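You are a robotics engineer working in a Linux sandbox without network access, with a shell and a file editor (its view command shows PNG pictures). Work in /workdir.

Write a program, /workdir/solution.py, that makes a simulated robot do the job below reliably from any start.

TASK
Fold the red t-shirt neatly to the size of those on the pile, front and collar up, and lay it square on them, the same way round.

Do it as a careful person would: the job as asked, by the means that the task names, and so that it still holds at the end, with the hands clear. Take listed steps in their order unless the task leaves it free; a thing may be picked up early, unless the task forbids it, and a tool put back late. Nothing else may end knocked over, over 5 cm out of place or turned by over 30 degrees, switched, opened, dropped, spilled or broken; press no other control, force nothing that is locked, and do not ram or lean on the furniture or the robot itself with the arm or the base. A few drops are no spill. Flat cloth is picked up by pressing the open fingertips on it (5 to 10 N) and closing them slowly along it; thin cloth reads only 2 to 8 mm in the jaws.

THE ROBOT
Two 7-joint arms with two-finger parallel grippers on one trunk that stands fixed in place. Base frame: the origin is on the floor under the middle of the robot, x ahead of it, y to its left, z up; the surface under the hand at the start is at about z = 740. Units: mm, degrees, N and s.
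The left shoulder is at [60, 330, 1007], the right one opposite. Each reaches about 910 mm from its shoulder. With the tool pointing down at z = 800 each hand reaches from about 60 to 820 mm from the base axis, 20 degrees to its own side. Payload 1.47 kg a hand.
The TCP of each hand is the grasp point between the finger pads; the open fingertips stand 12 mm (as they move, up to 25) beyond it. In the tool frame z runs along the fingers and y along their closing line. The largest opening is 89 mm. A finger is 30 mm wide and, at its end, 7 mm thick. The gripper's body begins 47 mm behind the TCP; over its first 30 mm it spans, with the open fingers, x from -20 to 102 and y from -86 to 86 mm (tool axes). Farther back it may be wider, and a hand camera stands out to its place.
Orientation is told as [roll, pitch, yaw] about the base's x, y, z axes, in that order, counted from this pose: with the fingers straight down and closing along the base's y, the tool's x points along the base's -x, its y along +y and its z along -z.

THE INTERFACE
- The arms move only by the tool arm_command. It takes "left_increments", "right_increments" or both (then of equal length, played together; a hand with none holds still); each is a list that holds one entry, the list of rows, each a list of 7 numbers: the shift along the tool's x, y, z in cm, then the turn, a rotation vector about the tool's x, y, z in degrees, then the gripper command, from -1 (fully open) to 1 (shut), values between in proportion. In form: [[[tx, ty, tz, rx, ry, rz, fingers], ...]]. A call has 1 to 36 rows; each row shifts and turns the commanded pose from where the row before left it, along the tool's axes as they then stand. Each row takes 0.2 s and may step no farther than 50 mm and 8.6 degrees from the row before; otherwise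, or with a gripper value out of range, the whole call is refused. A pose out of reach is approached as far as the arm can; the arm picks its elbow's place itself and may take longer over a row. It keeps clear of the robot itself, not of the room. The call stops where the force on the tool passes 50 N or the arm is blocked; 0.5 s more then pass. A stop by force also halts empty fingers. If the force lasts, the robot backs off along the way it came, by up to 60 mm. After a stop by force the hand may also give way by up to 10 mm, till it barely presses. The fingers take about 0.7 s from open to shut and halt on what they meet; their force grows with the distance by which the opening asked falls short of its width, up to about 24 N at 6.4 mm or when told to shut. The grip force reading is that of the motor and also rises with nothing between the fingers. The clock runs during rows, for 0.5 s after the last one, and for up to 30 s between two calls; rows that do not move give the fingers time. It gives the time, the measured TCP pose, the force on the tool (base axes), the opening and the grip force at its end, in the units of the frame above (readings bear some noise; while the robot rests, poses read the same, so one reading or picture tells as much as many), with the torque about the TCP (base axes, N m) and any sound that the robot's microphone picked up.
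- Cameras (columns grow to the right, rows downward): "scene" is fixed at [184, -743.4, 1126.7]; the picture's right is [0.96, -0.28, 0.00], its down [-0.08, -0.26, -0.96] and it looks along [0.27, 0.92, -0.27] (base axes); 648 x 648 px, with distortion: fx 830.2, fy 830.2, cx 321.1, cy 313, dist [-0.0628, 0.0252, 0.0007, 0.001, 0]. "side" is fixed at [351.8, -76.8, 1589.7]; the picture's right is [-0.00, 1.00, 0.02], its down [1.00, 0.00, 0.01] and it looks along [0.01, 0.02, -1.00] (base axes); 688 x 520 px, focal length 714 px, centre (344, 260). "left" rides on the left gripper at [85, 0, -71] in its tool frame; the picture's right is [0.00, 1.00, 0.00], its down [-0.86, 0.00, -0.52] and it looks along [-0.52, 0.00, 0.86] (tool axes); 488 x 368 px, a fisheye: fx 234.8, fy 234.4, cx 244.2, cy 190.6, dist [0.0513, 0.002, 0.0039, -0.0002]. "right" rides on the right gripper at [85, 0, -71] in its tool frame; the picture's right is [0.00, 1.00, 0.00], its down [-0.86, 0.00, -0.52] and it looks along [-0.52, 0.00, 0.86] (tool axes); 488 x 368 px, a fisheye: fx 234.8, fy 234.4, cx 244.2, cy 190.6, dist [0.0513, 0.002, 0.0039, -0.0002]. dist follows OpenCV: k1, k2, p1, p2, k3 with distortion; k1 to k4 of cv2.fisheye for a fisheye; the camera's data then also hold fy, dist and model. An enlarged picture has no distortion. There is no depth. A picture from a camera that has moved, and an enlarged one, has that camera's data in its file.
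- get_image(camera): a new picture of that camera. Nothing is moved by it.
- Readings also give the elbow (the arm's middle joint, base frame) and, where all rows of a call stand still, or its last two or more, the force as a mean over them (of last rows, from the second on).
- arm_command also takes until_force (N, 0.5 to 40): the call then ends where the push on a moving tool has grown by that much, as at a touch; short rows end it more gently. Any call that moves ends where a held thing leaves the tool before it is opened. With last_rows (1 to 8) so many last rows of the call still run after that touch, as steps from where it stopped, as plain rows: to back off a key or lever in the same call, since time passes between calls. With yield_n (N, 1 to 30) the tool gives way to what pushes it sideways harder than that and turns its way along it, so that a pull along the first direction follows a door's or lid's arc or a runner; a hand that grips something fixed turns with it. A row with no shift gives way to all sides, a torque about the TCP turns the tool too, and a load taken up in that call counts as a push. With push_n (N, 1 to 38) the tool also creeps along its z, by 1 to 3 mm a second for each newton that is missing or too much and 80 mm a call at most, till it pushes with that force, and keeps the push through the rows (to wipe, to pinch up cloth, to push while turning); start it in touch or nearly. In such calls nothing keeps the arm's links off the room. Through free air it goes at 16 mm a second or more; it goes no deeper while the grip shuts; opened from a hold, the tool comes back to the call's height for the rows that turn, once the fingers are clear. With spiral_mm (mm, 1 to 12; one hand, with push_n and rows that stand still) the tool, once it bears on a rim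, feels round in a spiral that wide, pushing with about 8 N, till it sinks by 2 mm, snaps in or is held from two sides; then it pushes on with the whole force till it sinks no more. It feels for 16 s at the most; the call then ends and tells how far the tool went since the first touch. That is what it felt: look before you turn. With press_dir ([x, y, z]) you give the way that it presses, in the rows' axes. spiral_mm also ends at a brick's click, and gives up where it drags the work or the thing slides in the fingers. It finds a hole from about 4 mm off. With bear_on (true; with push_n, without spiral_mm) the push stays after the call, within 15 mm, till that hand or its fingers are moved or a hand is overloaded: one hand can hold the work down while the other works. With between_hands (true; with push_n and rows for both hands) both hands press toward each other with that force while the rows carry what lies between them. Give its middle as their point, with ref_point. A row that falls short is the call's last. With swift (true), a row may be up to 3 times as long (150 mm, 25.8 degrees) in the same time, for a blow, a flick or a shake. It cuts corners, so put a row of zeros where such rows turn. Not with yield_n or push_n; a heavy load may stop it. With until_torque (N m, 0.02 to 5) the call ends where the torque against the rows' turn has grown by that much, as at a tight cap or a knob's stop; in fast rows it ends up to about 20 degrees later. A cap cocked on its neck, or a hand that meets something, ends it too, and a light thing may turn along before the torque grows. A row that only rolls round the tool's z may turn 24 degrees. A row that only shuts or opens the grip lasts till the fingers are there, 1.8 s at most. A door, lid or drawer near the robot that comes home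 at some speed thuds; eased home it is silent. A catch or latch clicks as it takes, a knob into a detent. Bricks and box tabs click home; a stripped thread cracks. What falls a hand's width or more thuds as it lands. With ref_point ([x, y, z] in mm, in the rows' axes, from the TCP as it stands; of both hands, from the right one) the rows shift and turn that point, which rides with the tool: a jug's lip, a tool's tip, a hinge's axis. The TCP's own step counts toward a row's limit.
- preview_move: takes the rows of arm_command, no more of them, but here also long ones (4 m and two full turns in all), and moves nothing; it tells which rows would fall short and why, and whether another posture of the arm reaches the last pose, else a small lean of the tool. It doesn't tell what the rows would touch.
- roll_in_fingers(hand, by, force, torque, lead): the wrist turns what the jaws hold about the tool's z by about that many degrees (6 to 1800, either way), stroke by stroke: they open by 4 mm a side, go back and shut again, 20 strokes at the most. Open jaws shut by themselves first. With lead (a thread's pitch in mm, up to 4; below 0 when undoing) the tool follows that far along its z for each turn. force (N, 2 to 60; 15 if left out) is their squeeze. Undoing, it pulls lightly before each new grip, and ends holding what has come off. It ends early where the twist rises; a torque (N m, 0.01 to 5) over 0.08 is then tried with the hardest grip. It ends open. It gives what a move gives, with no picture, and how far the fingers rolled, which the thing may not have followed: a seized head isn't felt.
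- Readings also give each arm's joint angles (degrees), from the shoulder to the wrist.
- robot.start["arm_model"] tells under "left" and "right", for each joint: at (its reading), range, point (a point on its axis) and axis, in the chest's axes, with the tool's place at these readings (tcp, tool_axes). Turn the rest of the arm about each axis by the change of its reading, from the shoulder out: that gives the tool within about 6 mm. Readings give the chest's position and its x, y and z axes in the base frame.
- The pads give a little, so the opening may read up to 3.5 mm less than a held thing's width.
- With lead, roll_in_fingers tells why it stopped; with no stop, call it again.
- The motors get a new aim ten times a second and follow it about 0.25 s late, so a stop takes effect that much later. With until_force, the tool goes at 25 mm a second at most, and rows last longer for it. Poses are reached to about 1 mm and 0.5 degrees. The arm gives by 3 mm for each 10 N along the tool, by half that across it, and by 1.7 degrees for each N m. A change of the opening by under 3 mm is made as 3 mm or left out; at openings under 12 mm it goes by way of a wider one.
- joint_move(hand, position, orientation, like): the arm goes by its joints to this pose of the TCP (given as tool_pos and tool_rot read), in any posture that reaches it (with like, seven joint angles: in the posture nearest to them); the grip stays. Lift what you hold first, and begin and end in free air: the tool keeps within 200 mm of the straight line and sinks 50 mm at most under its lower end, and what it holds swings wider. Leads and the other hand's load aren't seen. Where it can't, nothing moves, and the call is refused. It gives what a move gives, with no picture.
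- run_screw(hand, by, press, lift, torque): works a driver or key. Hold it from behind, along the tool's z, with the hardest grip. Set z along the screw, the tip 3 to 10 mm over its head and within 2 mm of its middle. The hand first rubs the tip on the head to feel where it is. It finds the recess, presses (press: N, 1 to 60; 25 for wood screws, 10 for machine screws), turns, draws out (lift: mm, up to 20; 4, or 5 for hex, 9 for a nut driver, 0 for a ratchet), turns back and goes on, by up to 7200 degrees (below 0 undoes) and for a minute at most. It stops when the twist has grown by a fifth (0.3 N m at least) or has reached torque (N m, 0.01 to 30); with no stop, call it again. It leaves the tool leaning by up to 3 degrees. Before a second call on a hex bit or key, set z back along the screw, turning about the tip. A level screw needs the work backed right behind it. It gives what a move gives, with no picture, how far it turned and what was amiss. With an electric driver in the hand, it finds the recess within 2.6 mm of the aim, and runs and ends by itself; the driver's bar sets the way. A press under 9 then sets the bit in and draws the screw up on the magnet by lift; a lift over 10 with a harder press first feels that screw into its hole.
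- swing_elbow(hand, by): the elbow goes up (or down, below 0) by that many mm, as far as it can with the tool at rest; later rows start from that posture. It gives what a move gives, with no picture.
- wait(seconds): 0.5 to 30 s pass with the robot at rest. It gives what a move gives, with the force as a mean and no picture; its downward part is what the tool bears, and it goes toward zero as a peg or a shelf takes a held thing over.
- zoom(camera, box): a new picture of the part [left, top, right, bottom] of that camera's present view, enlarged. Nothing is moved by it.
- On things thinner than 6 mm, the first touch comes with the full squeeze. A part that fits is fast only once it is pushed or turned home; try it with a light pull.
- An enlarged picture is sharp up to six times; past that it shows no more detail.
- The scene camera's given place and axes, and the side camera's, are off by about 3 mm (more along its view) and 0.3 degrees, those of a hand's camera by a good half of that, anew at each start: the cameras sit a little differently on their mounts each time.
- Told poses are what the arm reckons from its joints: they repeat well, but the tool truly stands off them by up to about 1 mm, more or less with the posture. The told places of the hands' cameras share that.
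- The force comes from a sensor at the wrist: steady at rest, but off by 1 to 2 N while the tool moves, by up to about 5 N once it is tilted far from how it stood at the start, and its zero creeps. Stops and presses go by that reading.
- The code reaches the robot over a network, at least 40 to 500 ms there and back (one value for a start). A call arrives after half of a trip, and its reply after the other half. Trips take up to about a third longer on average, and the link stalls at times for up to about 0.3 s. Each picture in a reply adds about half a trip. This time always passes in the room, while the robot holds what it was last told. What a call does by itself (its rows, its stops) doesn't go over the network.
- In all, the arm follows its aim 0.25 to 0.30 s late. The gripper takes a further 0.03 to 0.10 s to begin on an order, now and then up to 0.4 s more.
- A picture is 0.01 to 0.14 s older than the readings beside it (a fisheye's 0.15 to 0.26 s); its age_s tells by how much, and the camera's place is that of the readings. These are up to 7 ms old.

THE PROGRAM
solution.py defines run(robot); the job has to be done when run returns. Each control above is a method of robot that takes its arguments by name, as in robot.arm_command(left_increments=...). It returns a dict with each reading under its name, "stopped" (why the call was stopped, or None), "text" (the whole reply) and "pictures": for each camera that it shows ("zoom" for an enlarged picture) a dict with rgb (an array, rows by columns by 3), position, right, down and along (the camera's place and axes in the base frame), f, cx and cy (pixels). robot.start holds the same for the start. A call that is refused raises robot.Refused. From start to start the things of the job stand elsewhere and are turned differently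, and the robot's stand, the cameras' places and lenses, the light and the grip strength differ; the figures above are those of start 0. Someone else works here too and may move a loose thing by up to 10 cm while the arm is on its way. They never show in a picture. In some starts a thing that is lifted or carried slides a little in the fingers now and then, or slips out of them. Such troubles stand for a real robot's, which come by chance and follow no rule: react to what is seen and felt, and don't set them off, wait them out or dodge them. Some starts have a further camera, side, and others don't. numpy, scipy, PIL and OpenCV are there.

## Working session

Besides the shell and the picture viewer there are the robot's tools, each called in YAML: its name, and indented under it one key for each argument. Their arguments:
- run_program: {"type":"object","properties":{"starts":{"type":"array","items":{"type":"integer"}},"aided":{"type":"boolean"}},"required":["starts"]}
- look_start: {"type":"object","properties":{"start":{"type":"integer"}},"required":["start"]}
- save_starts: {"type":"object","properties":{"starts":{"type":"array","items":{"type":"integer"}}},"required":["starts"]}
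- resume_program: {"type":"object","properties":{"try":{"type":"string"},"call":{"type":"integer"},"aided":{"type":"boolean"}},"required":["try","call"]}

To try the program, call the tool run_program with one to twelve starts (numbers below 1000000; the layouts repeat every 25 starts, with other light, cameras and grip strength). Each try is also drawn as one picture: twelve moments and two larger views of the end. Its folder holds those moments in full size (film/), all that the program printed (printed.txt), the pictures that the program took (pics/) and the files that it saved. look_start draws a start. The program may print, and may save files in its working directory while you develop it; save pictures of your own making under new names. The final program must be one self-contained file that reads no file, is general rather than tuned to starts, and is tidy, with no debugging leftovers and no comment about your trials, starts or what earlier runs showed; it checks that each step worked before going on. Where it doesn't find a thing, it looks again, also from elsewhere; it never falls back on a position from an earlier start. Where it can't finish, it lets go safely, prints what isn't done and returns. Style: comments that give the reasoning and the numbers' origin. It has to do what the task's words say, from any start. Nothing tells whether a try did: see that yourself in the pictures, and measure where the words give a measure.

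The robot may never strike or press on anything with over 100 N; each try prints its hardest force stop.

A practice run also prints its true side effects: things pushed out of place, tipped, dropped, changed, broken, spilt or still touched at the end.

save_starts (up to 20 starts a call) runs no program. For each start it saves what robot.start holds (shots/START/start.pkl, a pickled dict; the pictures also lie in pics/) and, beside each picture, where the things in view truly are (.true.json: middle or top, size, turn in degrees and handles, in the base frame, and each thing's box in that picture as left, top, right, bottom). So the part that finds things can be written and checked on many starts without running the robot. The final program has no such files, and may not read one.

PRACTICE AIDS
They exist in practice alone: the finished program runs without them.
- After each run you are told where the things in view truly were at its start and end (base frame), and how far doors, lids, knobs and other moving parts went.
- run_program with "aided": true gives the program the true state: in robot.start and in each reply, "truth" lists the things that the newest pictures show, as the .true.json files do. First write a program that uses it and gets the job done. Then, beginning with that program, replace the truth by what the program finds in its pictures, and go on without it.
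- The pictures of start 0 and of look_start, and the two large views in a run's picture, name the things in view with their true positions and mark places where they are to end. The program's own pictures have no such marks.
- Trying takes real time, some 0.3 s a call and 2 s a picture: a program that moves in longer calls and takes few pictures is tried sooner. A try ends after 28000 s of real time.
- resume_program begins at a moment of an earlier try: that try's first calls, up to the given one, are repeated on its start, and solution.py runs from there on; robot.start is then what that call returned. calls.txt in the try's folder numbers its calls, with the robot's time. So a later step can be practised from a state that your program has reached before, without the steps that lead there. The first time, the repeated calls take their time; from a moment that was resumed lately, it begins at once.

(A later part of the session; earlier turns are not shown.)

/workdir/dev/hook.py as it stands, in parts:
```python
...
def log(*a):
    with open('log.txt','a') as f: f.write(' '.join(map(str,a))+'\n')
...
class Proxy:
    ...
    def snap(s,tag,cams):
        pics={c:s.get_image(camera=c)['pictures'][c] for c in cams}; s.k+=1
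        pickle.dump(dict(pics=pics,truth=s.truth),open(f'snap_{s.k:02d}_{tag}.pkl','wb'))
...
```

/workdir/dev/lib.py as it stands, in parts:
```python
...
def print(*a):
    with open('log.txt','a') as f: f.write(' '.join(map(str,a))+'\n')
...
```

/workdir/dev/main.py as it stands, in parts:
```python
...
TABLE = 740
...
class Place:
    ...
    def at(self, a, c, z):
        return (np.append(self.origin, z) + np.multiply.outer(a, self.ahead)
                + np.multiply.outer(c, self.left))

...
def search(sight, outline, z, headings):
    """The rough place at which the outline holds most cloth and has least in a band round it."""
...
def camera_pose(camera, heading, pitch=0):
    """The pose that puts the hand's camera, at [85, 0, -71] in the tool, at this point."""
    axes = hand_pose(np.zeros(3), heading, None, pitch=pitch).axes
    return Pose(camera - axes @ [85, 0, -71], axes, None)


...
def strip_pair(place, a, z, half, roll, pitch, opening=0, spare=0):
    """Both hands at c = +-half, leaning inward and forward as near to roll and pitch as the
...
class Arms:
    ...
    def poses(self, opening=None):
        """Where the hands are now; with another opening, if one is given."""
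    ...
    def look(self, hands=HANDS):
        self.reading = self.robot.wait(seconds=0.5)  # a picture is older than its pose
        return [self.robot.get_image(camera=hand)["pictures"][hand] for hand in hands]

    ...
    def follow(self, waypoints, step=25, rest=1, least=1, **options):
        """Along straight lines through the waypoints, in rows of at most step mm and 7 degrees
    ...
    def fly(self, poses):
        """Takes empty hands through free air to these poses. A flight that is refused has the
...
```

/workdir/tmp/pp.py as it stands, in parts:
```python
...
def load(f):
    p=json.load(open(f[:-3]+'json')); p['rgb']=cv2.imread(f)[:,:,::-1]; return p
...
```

View /workdir/runs/025_start93012/film.png

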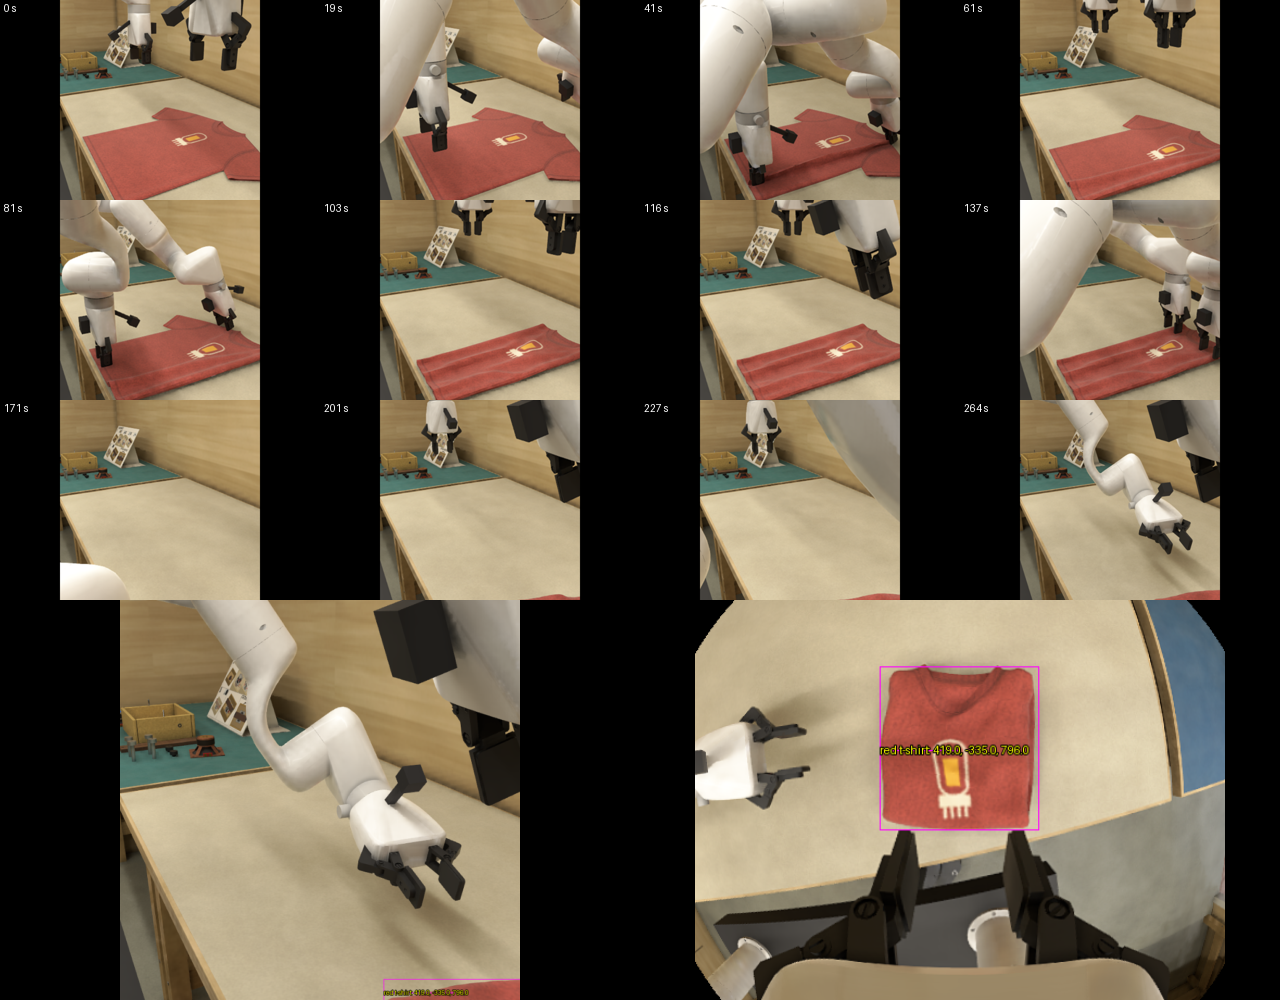

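```bash
cd /workdir && cat > tmp/side.py <<'E'
import sys,glob,pickle,cv2,numpy as np
ims=[]
for g in sys.argv[1:]:
  for d in sorted(glob.glob(g)):
    fs=glob.glob(d+'/snap_*_e.pkl')
    if not fs: continue
    p=pickle.load(open(fs[0],'rb'))['pics']['left']; im=cv2.resize(np.ascontiguousarray(p['rgb'][40:220,70:420]),None,fx=1.5,fy=1.5,interpolation=cv2.INTER_CUBIC)
    cv2.putText(im,d[5:],(4,14),0,.5,(0,0,0),1); ims.append(im)
while len(ims)%3: ims.append(ims[0]*0)
cv2.imwrite('tmp/s.png',np.vstack([np.hstack(ims[i:i+3]) for i in range(0,len(ims),3)])[:,:,::-1])
E
python tmp/side.py 'runs/024_start8[2-7]*' 'runs/025_start9[1-3]*'; python - <<'E'
import pickle,glob
s=pickle.load(open(glob.glob('/workdir/runs/025_start91005/snap_02*')[0],'rb')); print(s['truth'])
import json
print(open(glob.glob('/workdir/shots/5/pics/*right.true.json')[0]).read()[:1500])
E
```

```text
[{'name': 'red t-shirt', 'centre': [404.0, -359.0, 795.0], 'corners': [[287.0, -450.0, 797.0], [509.0, -476.0, 802.0], [527.0, -274.0, 808.0], [306.0, -247.0, 795.0]], 'top_z': 822.0, 'own_corners': [[510.0, -324.0, 790.0], [506.0, -414.0, 788.0], [387.0, -422.0, 790.0], [397.0, -308.0, 791.0]], 'lies_open': 0.29, 'neck': [530.0, -369.0, 783.0]}, {'name': 'folded red t-shirt', 'centre': [415.0, -363.0, 771.0], 'size': [215.0, 244.0, 21.0], 'yaw': -94.0, 'tilt': 0, 'foot_top_z': [761.0, 781.0]}, {'name': 'folded red t-shirt', 'centre': [424.0, -364.0, 750.0], 'size': [215.0, 244.0, 21.0], 'yaw': -97.0, 'tilt': 0, 'foot_top_z': [738.0, 762.0]}]
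{"time_s": 0.0, "things": [{"name": "red t-shirt", "centre": [532.0, 107.0, 742.0], "corners": [[257.0, 265.0, 742.0], [290.0, -98.0, 743.0], [683.0, -155.0, 743.0], [633.0, 392.0, 743.0]], "top_z": 748.0, "own_corners": [[257.0, 265.0, 742.0], [290.0, -98.0, 743.0], [683.0, -155.0, 743.0], [633.0, 392.0, 743.0]], "lies_open": 1.0, "neck": [755.0, 127.0, 742.0], "box": [218, -9, 478, 260]}, {"name": "folded red t-shirt", "centre": [415.0, -363.0, 771.0], "size": [215.0, 244.0, 21.0], "yaw": -94.0, "tilt": 0, "foot_top_z": [761.0, 781.0], "box": [16, 16, 163, 177]}, {"name": "folded red t-shirt", "centre": [424.0, -364.0, 750.0], "size": [215.0, 244.0, 21.0], "yaw": -97.0, "tilt": 0, "foot_top_z": [738.0, 762.0], "box": [120, 36, 166, 173]}]}
```

View /workdir/tmp/s.png

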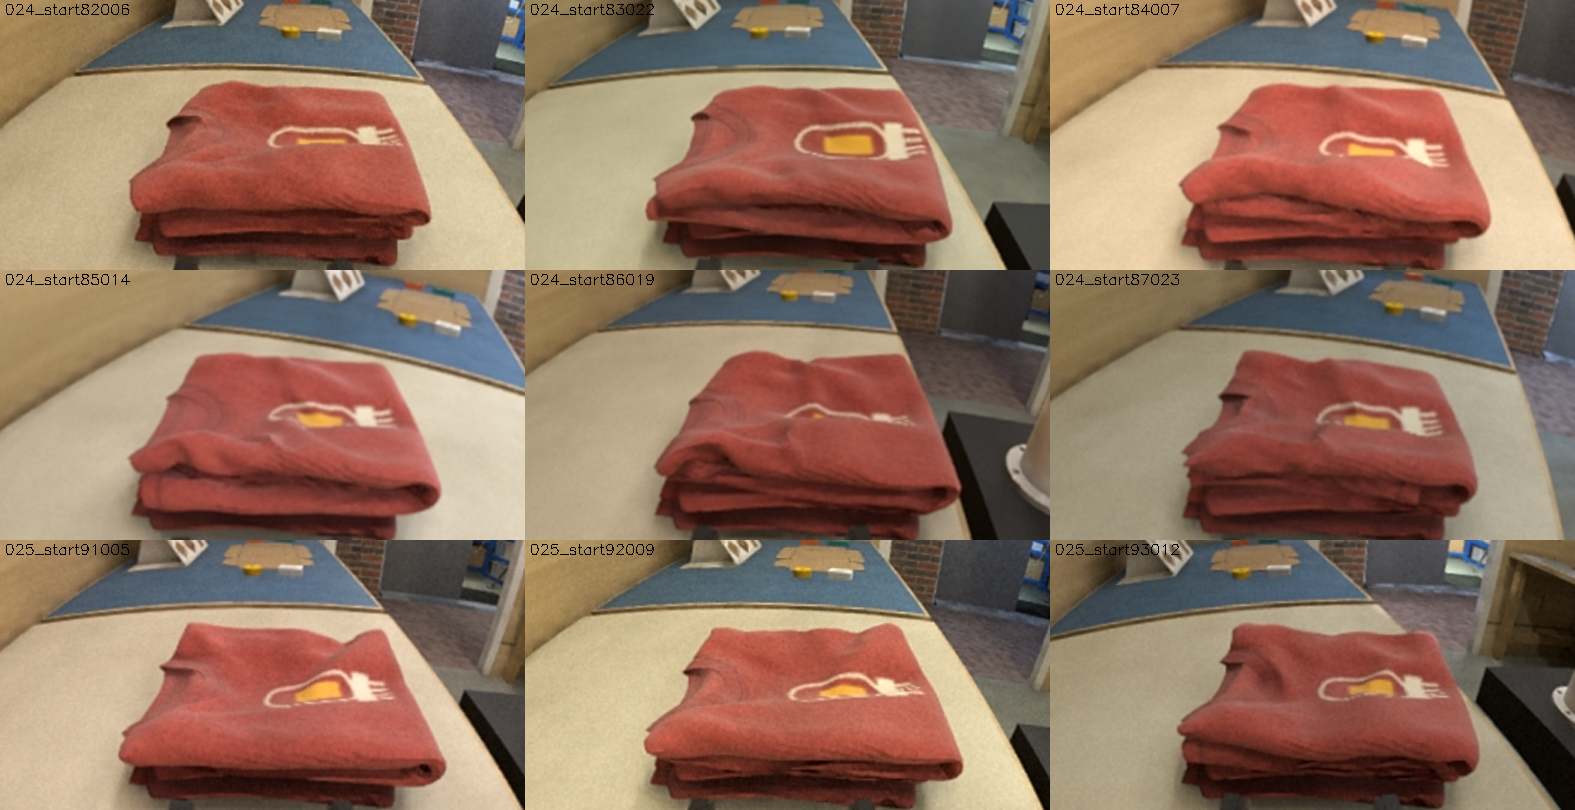

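```bash
cd /workdir && cat > dev/v26.py <<'E'
def variant(rng,robot):
    global inspect
    k=int(round(robot.start['pictures']['scene']['position'][0]*10))%3
    v=dict(order=['ABC','BCA','CAB'][k])
    orig=inspect
    PATS=dict(A=(40,76,16,20,(10,65)),B=(14,80,16,17,(70,35,0)),C=(36,70,4,15,(80,40,0,-45)))
    def insp(arms,pile,top):
        def pair(a,h,half,roll,pitch,op=0): return strip_pair(pile,a,top+h,half,roll,pitch,op)[0]
        clear=arms.poses()
        def shot(tag):
            out=orig(arms,pile,top); P.snap(tag,('right',)); log('SHOT',tag,P.known['shirt']['top_z']-781)
            pics=[]
            for c in (-55,55):
                arms.fly({'right':camera_pose(pile.at(-25,c,TABLE+370),pile.heading,pitch=20)})
                p=arms.look(['right'])[0]
                ray=pile.at(0,0,top+25)-p['position']; u=p['cx']+p['f']*np.arctan2(ray@p['right'],ray@p['along']); w=p['cy']+p['f']*np.arctan2(ray@p['down'],ray@p['along'])
                pics.append(P.r.zoom(camera='right',box=[int(u-115),int(w-105),int(u+115),int(w+105)])['pictures']['zoom'])
            pickle.dump(dict(pics=pics,origin=pile.origin,heading=pile.heading,top=top),open(f'stereo_{tag}.pkl','wb'))
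            return out
        out=shot('s0')
        for k,op in enumerate(v['order']):
            arms.fly(clear)
            opening,half,roll,h,As=PATS[op]
            half=max(half,76) if roll<10 else half
            for a in As:
                arms.follow([pair(a,55,half,roll,20 if op=='A' else 6,opening)],rest=0); arms.follow([pair(a,h,half,roll,20 if op=='A' else 6,opening)],step=15,rest=2); arms.follow([pair(a,55,half,roll,20 if op=='A' else 6,opening)],rest=0)
            arms.follow([clear])
            out=shot(f's{k+1}')
        return out
    inspect=insp
    return v
E
cat dev/main.py dev/hook.py dev/v26.py > solution.py; python -c "import ast;ast.parse(open('solution.py').read())"; grep -rl zoom runs/*/solution.py | head -3
```

```text
(no output)
```

run_program:
  starts: [98000,98013,98011,98024,98002,98004,98008,98015,98017,98018,98022,98023]
  aided: true

```text
start 98000: the program ran to its end; ended at 255 s after 130 calls; force stops 0; side effects: none; picture: runs/026_start98000/film.png
truly, at the start (base frame, mm): red t-shirt middle [487.0, -90.0, 742.0], its own corners (two of the hem, then the upper outer ends) [[227.0, 92.0, 742.0], [227.0, -272.0, 743.0], [614.0, -364.0, 743.0], [614.0, 185.0, 743.0]], the middle of its top edge [711.0, -90.0, 742.0], 100% lying open; folded red t-shirt middle [465.0, -513.0, 771.0], turned -97.0 degrees; folded red t-shirt middle [474.0, -516.0, 750.0], turned -100.0 degrees
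truly, at the end (base frame, mm): red t-shirt middle [443.0, -510.0, 794.0], its own corners (two of the hem, then the upper outer ends) [[537.0, -421.0, 783.0], [517.0, -562.0, 791.0], [438.0, -577.0, 790.0], [449.0, -437.0, 790.0]], the middle of its top edge [580.0, -539.0, 783.0], 32% lying open; folded red t-shirt middle [465.0, -513.0, 771.0], turned -97.0 degrees; folded red t-shirt middle [474.0, -516.0, 750.0], turned -100.0 degrees
Not done: the shirt is on the pile, but unchecked (a hand fell short by 45 mm).

start 98013: the program ran to its end; ended at 312 s after 174 calls; force stops 0; side effects: none; picture: runs/026_start98013/film.png
truly, at the start (base frame, mm): red t-shirt middle [482.0, -8.0, 742.0], its own corners (two of the hem, then the upper outer ends) [[217.0, 166.0, 742.0], [228.0, -198.0, 743.0], [617.0, -278.0, 743.0], [600.0, 271.0, 743.0]], the middle of its top edge [706.0, -1.0, 742.0], 100% lying open; folded red t-shirt middle [521.0, -482.0, 771.0], turned -80.0 degrees; folded red t-shirt middle [532.0, -470.0, 750.0], turned -83.0 degrees
truly, at the end (base frame, mm): red t-shirt middle [514.0, -480.0, 795.0], its own corners (two of the hem, then the upper outer ends) [[619.0, -438.0, 788.0], [622.0, -483.0, 792.0], [508.0, -559.0, 791.0], [477.0, -424.0, 794.0]], the middle of its top edge [637.0, -464.0, 782.0], 26% lying open; folded red t-shirt middle [521.0, -482.0, 771.0], turned -80.0 degrees; folded red t-shirt middle [532.0, -470.0, 750.0], turned -83.0 degrees
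The shirt lies folded on the pile.

start 98011: the program ran to its end; ended at 304 s after 174 calls; force stops 0; side effects: none; picture: runs/026_start98011/film.png
truly, at the start (base frame, mm): red t-shirt middle [484.0, -63.0, 742.0], its own corners (two of the hem, then the upper outer ends) [[222.0, 117.0, 742.0], [226.0, -248.0, 743.0], [614.0, -336.0, 743.0], [608.0, 213.0, 743.0]], the middle of its top edge [708.0, -60.0, 742.0], 100% lying open; folded red t-shirt middle [432.0, -511.0, 771.0], turned -76.0 degrees; folded red t-shirt middle [442.0, -498.0, 750.0], turned -79.0 degrees
truly, at the end (base frame, mm): red t-shirt middle [422.0, -519.0, 794.0], its own corners (two of the hem, then the upper outer ends) [[510.0, -470.0, 787.0], [524.0, -538.0, 790.0], [410.0, -594.0, 790.0], [382.0, -482.0, 790.0]], the middle of its top edge [547.0, -487.0, 783.0], 29% lying open; folded red t-shirt middle [432.0, -511.0, 771.0], turned -76.0 degrees; folded red t-shirt middle [442.0, -498.0, 750.0], turned -79.0 degrees
The shirt lies folded on the pile.

start 98024: the program ran to its end; ended at 311 s after 174 calls; force stops 0; side effects: none; picture: runs/026_start98024/film.png
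truly, at the start (base frame, mm): red t-shirt middle [496.0, 65.0, 742.0], its own corners (two of the hem, then the upper outer ends) [[221.0, 223.0, 742.0], [254.0, -140.0, 743.0], [647.0, -197.0, 743.0], [598.0, 350.0, 743.0]], the middle of its top edge [719.0, 85.0, 742.0], 100% lying open; folded red t-shirt middle [508.0, -425.0, 771.0], turned -86.0 degrees; folded red t-shirt middle [519.0, -418.0, 750.0], turned -89.0 degrees
truly, at the end (base frame, mm): red t-shirt middle [498.0, -427.0, 795.0], its own corners (two of the hem, then the upper outer ends) [[594.0, -407.0, 785.0], [597.0, -460.0, 786.0], [487.0, -512.0, 790.0], [477.0, -382.0, 790.0]], the middle of its top edge [623.0, -409.0, 783.0], 29% lying open; folded red t-shirt middle [508.0, -425.0, 771.0], turned -86.0 degrees; folded red t-shirt middle [519.0, -418.0, 750.0], turned -89.0 degrees
The shirt lies folded on the pile.

start 98002: the program ran to its end; ended at 265 s after 178 calls; force stops 0; side effects: none; picture: runs/026_start98002/film.png
truly, at the start (base frame, mm): red t-shirt middle [464.0, 27.0, 742.0], its own corners (two of the hem, then the upper outer ends) [[210.0, 218.0, 742.0], [199.0, -147.0, 743.0], [582.0, -252.0, 743.0], [600.0, 297.0, 743.0]], the middle of its top edge [688.0, 20.0, 742.0], 100% lying open; folded red t-shirt middle [404.0, -424.0, 771.0], turned -88.0 degrees; folded red t-shirt middle [413.0, -420.0, 750.0], turned -91.0 degrees
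truly, at the end (base frame, mm): red t-shirt middle [394.0, -419.0, 794.0], its own corners (two of the hem, then the upper outer ends) [[497.0, -364.0, 790.0], [504.0, -461.0, 791.0], [367.0, -466.0, 790.0], [380.0, -370.0, 791.0]], the middle of its top edge [520.0, -416.0, 782.0], 28% lying open; folded red t-shirt middle [404.0, -424.0, 771.0], turned -89.0 degrees; folded red t-shirt middle [413.0, -420.0, 750.0], turned -91.0 degrees
The shirt lies folded on the pile.

start 98004: the program ran to its end; ended at 290 s after 173 calls; force stops 0; side effects: none; picture: runs/026_start98004/film.png
truly, at the start (base frame, mm): red t-shirt middle [490.0, 82.0, 742.0], its own corners (two of the hem, then the upper outer ends) [[229.0, 263.0, 742.0], [232.0, -102.0, 743.0], [619.0, -191.0, 743.0], [615.0, 358.0, 743.0]], the middle of its top edge [714.0, 84.0, 742.0], 100% lying open; folded red t-shirt middle [440.0, -375.0, 771.0], turned -78.0 degrees; folded red t-shirt middle [451.0, -362.0, 750.0], turned -80.0 degrees
truly, at the end (base frame, mm): red t-shirt middle [433.0, -376.0, 794.0], its own corners (two of the hem, then the upper outer ends) [[536.0, -314.0, 788.0], [547.0, -397.0, 789.0], [440.0, -442.0, 790.0], [410.0, -340.0, 791.0]], the middle of its top edge [555.0, -342.0, 781.0], 28% lying open; folded red t-shirt middle [440.0, -375.0, 771.0], turned -78.0 degrees; folded red t-shirt middle [451.0, -362.0, 750.0], turned -80.0 degrees
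The shirt lies folded on the pile.

start 98008: the program ran to its end; ended at 295 s after 195 calls; force stops 0; side effects: none; picture: runs/026_start98008/film.png
truly, at the start (base frame, mm): red t-shirt middle [529.0, 61.0, 742.0], its own corners (two of the hem, then the upper outer ends) [[251.0, 214.0, 742.0], [291.0, -149.0, 743.0], [685.0, -198.0, 743.0], [625.0, 348.0, 742.0]], the middle of its top edge [752.0, 86.0, 742.0], 100% lying open; folded red t-shirt middle [372.0, -420.0, 771.0], turned -81.0 degrees; folded red t-shirt middle [384.0, -409.0, 750.0], turned -84.0 degrees
truly, at the end (base frame, mm): red t-shirt middle [358.0, -420.0, 793.0], its own corners (two of the hem, then the upper outer ends) [[456.0, -348.0, 789.0], [470.0, -469.0, 789.0], [310.0, -495.0, 791.0], [328.0, -387.0, 786.0]], the middle of its top edge [491.0, -401.0, 782.0], 31% lying open; folded red t-shirt middle [372.0, -420.0, 771.0], turned -81.0 degrees; folded red t-shirt middle [384.0, -409.0, 750.0], turned -84.0 degrees
The shirt lies folded on the pile.

start 98015: the program ran to its end; ended at 277 s after 174 calls; force stops 0; side effects: none; picture: runs/026_start98015/film.png
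truly, at the start (base frame, mm): red t-shirt middle [504.0, 41.0, 742.0], its own corners (two of the hem, then the upper outer ends) [[240.0, 217.0, 742.0], [249.0, -147.0, 743.0], [638.0, -230.0, 743.0], [624.0, 319.0, 743.0]], the middle of its top edge [728.0, 47.0, 742.0], 100% lying open; folded red t-shirt middle [433.0, -437.0, 771.0], turned -66.0 degrees; folded red t-shirt middle [441.0, -428.0, 750.0], turned -69.0 degrees
truly, at the end (base frame, mm): red t-shirt middle [422.0, -438.0, 793.0], its own corners (two of the hem, then the upper outer ends) [[507.0, -367.0, 788.0], [534.0, -439.0, 790.0], [420.0, -499.0, 790.0], [370.0, -405.0, 793.0]], the middle of its top edge [538.0, -375.0, 780.0], 30% lying open; folded red t-shirt middle [433.0, -437.0, 771.0], turned -66.0 degrees; folded red t-shirt middle [441.0, -428.0, 750.0], turned -69.0 degrees
The shirt lies folded on the pile.

start 98017: the program ran to its end; ended at 320 s after 173 calls; force stops 0; side effects: none; picture: runs/026_start98017/film.png
truly, at the start (base frame, mm): red t-shirt middle [525.0, 170.0, 742.0], its own corners (two of the hem, then the upper outer ends) [[248.0, 325.0, 742.0], [285.0, -38.0, 743.0], [679.0, -90.0, 743.0], [623.0, 456.0, 743.0]], the middle of its top edge [748.0, 193.0, 742.0], 100% lying open; folded red t-shirt middle [392.0, -316.0, 771.0], turned -63.0 degrees; folded red t-shirt middle [399.0, -308.0, 750.0], turned -66.0 degrees
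truly, at the end (base frame, mm): red t-shirt middle [382.0, -321.0, 793.0], its own corners (two of the hem, then the upper outer ends) [[454.0, -238.0, 786.0], [493.0, -323.0, 790.0], [391.0, -383.0, 790.0], [358.0, -275.0, 791.0]], the middle of its top edge [496.0, -254.0, 783.0], 31% lying open; folded red t-shirt middle [392.0, -316.0, 771.0], turned -63.0 degrees; folded red t-shirt middle [399.0, -308.0, 750.0], turned -66.0 degrees
The shirt lies folded on the pile.

start 98018: the program ran to its end; ended at 283 s after 173 calls; force stops 0; side effects: none; picture: runs/026_start98018/film.png
truly, at the start (base frame, mm): red t-shirt middle [499.0, 40.0, 742.0], its own corners (two of the hem, then the upper outer ends) [[246.0, 232.0, 742.0], [233.0, -132.0, 743.0], [615.0, -239.0, 743.0], [636.0, 309.0, 743.0]], the middle of its top edge [723.0, 31.0, 742.0], 100% lying open; folded red t-shirt middle [414.0, -414.0, 771.0], turned -108.0 degrees; folded red t-shirt middle [424.0, -413.0, 750.0], turned -111.0 degrees
truly, at the end (base frame, mm): red t-shirt middle [417.0, -410.0, 794.0], its own corners (two of the hem, then the upper outer ends) [[537.0, -413.0, 786.0], [505.0, -488.0, 789.0], [381.0, -459.0, 790.0], [406.0, -361.0, 791.0]], the middle of its top edge [528.0, -439.0, 782.0], 28% lying open; folded red t-shirt middle [414.0, -414.0, 771.0], turned -108.0 degrees; folded red t-shirt middle [424.0, -413.0, 750.0], turned -111.0 degrees
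The shirt lies folded on the pile.

start 98022: the program ran to its end; ended at 285 s after 178 calls; force stops 0; side effects: none; picture: runs/026_start98022/film.png
truly, at the start (base frame, mm): red t-shirt middle [470.0, -11.0, 742.0], its own corners (two of the hem, then the upper outer ends) [[212.0, 174.0, 742.0], [209.0, -191.0, 743.0], [595.0, -286.0, 743.0], [599.0, 262.0, 743.0]], the middle of its top edge [694.0, -13.0, 742.0], 100% lying open; folded red t-shirt middle [361.0, -476.0, 771.0], turned -94.0 degrees; folded red t-shirt middle [371.0, -477.0, 750.0], turned -97.0 degrees
truly, at the end (base frame, mm): red t-shirt middle [357.0, -474.0, 794.0], its own corners (two of the hem, then the upper outer ends) [[473.0, -413.0, 790.0], [460.0, -508.0, 791.0], [325.0, -512.0, 790.0], [342.0, -413.0, 791.0]], the middle of its top edge [483.0, -485.0, 779.0], 29% lying open; folded red t-shirt middle [361.0, -476.0, 771.0], turned -94.0 degrees; folded red t-shirt middle [371.0, -477.0, 750.0], turned -97.0 degrees
The shirt lies folded on the pile.

start 98023: the program ran to its end; ended at 260 s after 173 calls; force stops 0; side effects: none; picture: runs/026_start98023/film.png
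truly, at the start (base frame, mm): red t-shirt middle [509.0, 93.0, 742.0], its own corners (two of the hem, then the upper outer ends) [[255.0, 284.0, 742.0], [243.0, -81.0, 743.0], [627.0, -186.0, 742.0], [644.0, 363.0, 742.0]], the middle of its top edge [733.0, 86.0, 742.0], 100% lying open; folded red t-shirt middle [479.0, -378.0, 771.0], turned -76.0 degrees; folded red t-shirt middle [489.0, -365.0, 750.0], turned -78.0 degrees
truly, at the end (base frame, mm): red t-shirt middle [472.0, -380.0, 794.0], its own corners (two of the hem, then the upper outer ends) [[568.0, -290.0, 787.0], [586.0, -403.0, 790.0], [476.0, -445.0, 790.0], [442.0, -319.0, 791.0]], the middle of its top edge [589.0, -344.0, 783.0], 29% lying open; folded red t-shirt middle [479.0, -378.0, 771.0], turned -76.0 degrees; folded red t-shirt middle [489.0, -365.0, 750.0], turned -78.0 degrees
The shirt lies folded on the pile.
```

```bash
cd /workdir; for d in runs/026_*; do echo == $d $(grep -E "VARIANT" $d/log.txt) $(grep SHOT $d/log.txt | cut -d' ' -f3); grep -E "LAND" $d/log.txt | cut -c1-200; done
cat > tmp/st.py <<'E'
import sys,glob,pickle,cv2,numpy as np,re,os
from scipy.ndimage import uniform_filter,gaussian_filter,median_filter
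def sample(p,P):
    r=P-p['position']; z=r@p['along']
    U=p['cx']+p['f']*(r@p['right'])/z; V=p['cy']+p['f']*(r@p['down'])/z
    return U.astype('f4'),V.astype('f4')
def hmap(f):
    s=pickle.load(open(f,'rb')); h=np.radians(s['heading']); u=np.array([np.cos(h),np.sin(h),0]); v=np.array([-u[1],u[0],0])
    A,C=np.meshgrid(np.arange(135,-135,-1.),np.arange(135,-135,-1.),indexing='ij'); P0=np.r_[s['origin'],0]+A[...,None]*u+C[...,None]*v
    G=[]
    for p in s['pics']:
        g=np.log(p['rgb'].astype('f4').sum(2)+10); k=p['f']/300
        G.append(gaussian_filter(g,.5*k)-gaussian_filter(g,3*k))
    zs=np.arange(775,840,1.); S=[]
    for z in zs:
        a,b=[cv2.remap(g,*sample(p,P0+[0,0,z]),cv2.INTER_LINEAR) for g,p in zip(G,s['pics'])]
        w=lambda x:gaussian_filter(x,3.5)
        S.append(w(a*b)/np.sqrt(w(a*a)*w(b*b)+1e-12))
    S=np.array(S); S=gaussian_filter(S,(1,1.5,1.5)); H=median_filter(zs[S.argmax(0)],5); q=S.max(0)
    rgb=cv2.remap(np.ascontiguousarray(s['pics'][0]['rgb']),*sample(s['pics'][0],P0+H[...,None]*[0,0,1]),cv2.INTER_LINEAR)
    return A,C,H-781,q,rgb
if __name__=='__main__':
  rows=[]
  for d in sorted(glob.glob(f'runs/{sys.argv[1]}_*')):
    row=[]; log=open(d+'/log.txt').read(); order=re.search("VARIANT (.*)",log)[1]; out=[]
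    for f in sorted(glob.glob(d+'/stereo_*.pkl')):
        A,C,H,q,rgb=hmap(f); core=(abs(C)<88)&(A<85)&(A>-100)
        gy,gx=np.gradient(gaussian_filter(H,2)); sl=np.degrees(np.arctan(np.hypot(gx,gy)))
        out.append(f"p5={np.percentile(H[core],5):.0f} p50={np.median(H[core]):.0f} p98={np.percentile(H[core],98):.0f} sd={H[core].std():.1f} sl={sl[core].mean():.0f}")
        im=cv2.applyColorMap(np.clip((H-5)*255/45,0,255).astype('u1'),cv2.COLORMAP_TURBO); im[q<.3]=255
        cv2.putText(im,d[-6:]+' '+f[-6:-4]+' '+''.join(re.findall('[A-Z]',order)),(2,11),0,.4,(0,0,0),1); row.append(im)
    print(d[-6:],order,' | '.join(out))
    if not row: continue
    n=int(sys.argv[2]) if len(sys.argv)>2 else 4
    while len(row)<n: row.append(row[0]*0)
    rows.append(np.hstack(row))
  k=8//n
  while len(rows)%k: rows.append(rows[0]*0)
  cv2.imwrite('tmp/h.png',np.vstack([np.hstack(rows[i:i+k]) for i in range(0,len(rows),k)]))
E
python tmp/st.py 026
```

```text
== runs/026_start98000 VARIANT {'order': 'BCA'} 44.0 39.0
LAND 4 50 [113, 113] {'hem': [[64.0, 84.6], [56.9, -44.1]], 'neck': [107.8, -6.0]}
== runs/026_start98002 VARIANT {'order': 'BCA'} 40.0 40.0 39.0 39.0
LAND 124 32 [112, 107] {'hem': [[96.8, 51.6], [98.6, -43.6]], 'neck': [110.2, 2.1]}
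== runs/026_start98004 VARIANT {'order': 'BCA'} 42.0 38.0 36.0 36.0
LAND 124 32 [108, 106] {'hem': [[105.1, 36.7], [95.4, -46.2]], 'neck': [108.4, 6.2]}
== runs/026_start98008 VARIANT {'order': 'BCA'} 40.0 34.0 32.0 32.0
LAND 124 32 [113, 120] {'hem': [[91.6, 69.6], [80.7, -72.4]], 'neck': [112.9, 4.6]}
LAND 124 32 [118, 110] {'hem': [[91.8, 77.7], [88.4, -55.4]], 'neck': [112.9, 4.6]}
LAND 124 32 [113, 118] {'hem': [[95.8, 57.8], [90.1, -63.7]], 'neck': [112.9, 4.6]}
== runs/026_start98011 VARIANT {'order': 'ABC'} 44.0 42.0 41.0 31.0
LAND 59 32 [111, 113] {'hem': [[83.7, 29.0], [81.8, -50.0]], 'neck': [109.1, -4.4]}
== runs/026_start98013 VARIANT {'order': 'ABC'} 44.0 40.0 38.0 39.0
LAND 34 50 [111, 107] {'hem': [[100.7, 25.8], [93.9, -21.8]], 'neck': [107.5, -9.1]}
== runs/026_start98015 VARIANT {'order': 'CAB'} 41.0 36.0 36.0 36.0
LAND 124 32 [105, 107] {'hem': [[96.6, 34.4], [90.9, -46.4]], 'neck': [111.2, 5.9]}
== runs/026_start98017 VARIANT {'order': 'BCA'} 41.0 37.0 32.0 32.0
LAND 124 32 [111, 113] {'hem': [[90.8, 39.8], [86.4, -52.3]], 'neck': [112.9, 3.8]}
== runs/026_start98018 VARIANT {'order': 'CAB'} 41.0 40.0 40.0 41.0
LAND 114 32 [105, 109] {'hem': [[114.1, 35.6], [105.9, -45.0]], 'neck': [111.1, 6.2]}
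== runs/026_start98022 VARIANT {'order': 'CAB'} 43.0 34.0 35.0 34.0
LAND 124 32 [116, 105] {'hem': [[107.9, 65.2], [99.1, -27.6]], 'neck': [111.6, -4.7]}
== runs/026_start98023 VARIANT {'order': 'CAB'} 44.0 42.0 42.0 39.0
LAND 124 32 [110, 110] {'hem': [[107.9, 60.9], [95.9, -52.8]], 'neck': [108.6, 5.9]}
== runs/026_start98024 VARIANT {'order': 'BCA'} 42.0 40.0 38.0 38.0
LAND 84 32 [108, 107] {'hem': [[87.1, 12.3], [85.3, -41.7]], 'neck': [108.8, 6.7]}
t98000 {'order': 'BCA'} p5=13 p50=27 p98=48 sd=10.3 sl=21 | p5=14 p50=28 p98=43 sd=9.1 sl=18
t98002 {'order': 'BCA'} p5=14 p50=29 p98=40 sd=8.5 sl=19 | p5=13 p50=27 p98=37 sd=7.3 sl=16 | p5=14 p50=25 p98=36 sd=6.7 sl=15 | p5=14 p50=25 p98=36 sd=6.4 sl=15
t98004 {'order': 'BCA'} p5=8 p50=25 p98=38 sd=9.9 sl=20 | p5=8 p50=24 p98=34 sd=8.7 sl=18 | p5=8 p50=23 p98=34 sd=8.0 sl=18 | p5=9 p50=23 p98=34 sd=7.6 sl=18
t98008 {'order': 'BCA'} p5=17 p50=26 p98=41 sd=7.4 sl=17 | p5=15 p50=23 p98=35 sd=6.6 sl=15 | p5=16 p50=22 p98=34 sd=6.2 sl=13 | p5=15 p50=22 p98=34 sd=6.0 sl=13
t98011 {'order': 'ABC'} p5=8 p50=21 p98=36 sd=7.9 sl=22 | p5=9 p50=20 p98=33 sd=6.5 sl=18 | p5=10 p50=19 p98=29 sd=5.2 sl=15 | p5=11 p50=19 p98=25 sd=4.3 sl=14
t98013 {'order': 'ABC'} p5=14 p50=28 p98=44 sd=8.9 sl=22 | p5=14 p50=27 p98=40 sd=8.3 sl=20 | p5=15 p50=28 p98=38 sd=7.2 sl=16 | p5=16 p50=28 p98=38 sd=6.4 sl=18
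t98015 {'order': 'CAB'} p5=8 p50=20 p98=36 sd=8.9 sl=18 | p5=9 p50=19 p98=30 sd=7.0 sl=14 | p5=10 p50=20 p98=31 sd=6.7 sl=14 | p5=9 p50=19 p98=31 sd=6.7 sl=13
t98017 {'order': 'BCA'} p5=11 p50=22 p98=37 sd=8.2 sl=19 | p5=10 p50=22 p98=34 sd=7.5 sl=16 | p5=9 p50=21 p98=31 sd=7.1 sl=15 | p5=10 p50=20 p98=31 sd=6.5 sl=15
t98018 {'order': 'CAB'} p5=8 p50=25 p98=37 sd=8.8 sl=21 | p5=7 p50=21 p98=33 sd=7.5 sl=19 | p5=9 p50=22 p98=37 sd=7.9 sl=21 | p5=11 p50=23 p98=35 sd=7.0 sl=18
t98022 {'order': 'CAB'} p5=13 p50=28 p98=41 sd=7.8 sl=19 | p5=13 p50=27 p98=34 sd=6.9 sl=17 | p5=12 p50=26 p98=34 sd=6.8 sl=16 | p5=14 p50=26 p98=33 sd=5.8 sl=14
t98023 {'order': 'CAB'} p5=11 p50=25 p98=41 sd=9.0 sl=19 | p5=11 p50=24 p98=40 sd=8.2 sl=18 | p5=11 p50=24 p98=39 sd=8.0 sl=19 | p5=11 p50=24 p98=36 sd=7.4 sl=16
t98024 {'order': 'BCA'} p5=16 p50=30 p98=41 sd=7.1 sl=19 | p5=16 p50=28 p98=38 sd=5.8 sl=17 | p5=17 p50=26 p98=37 sd=5.0 sl=16 | p5=18 p50=27 p98=37 sd=4.8 sl=15
```

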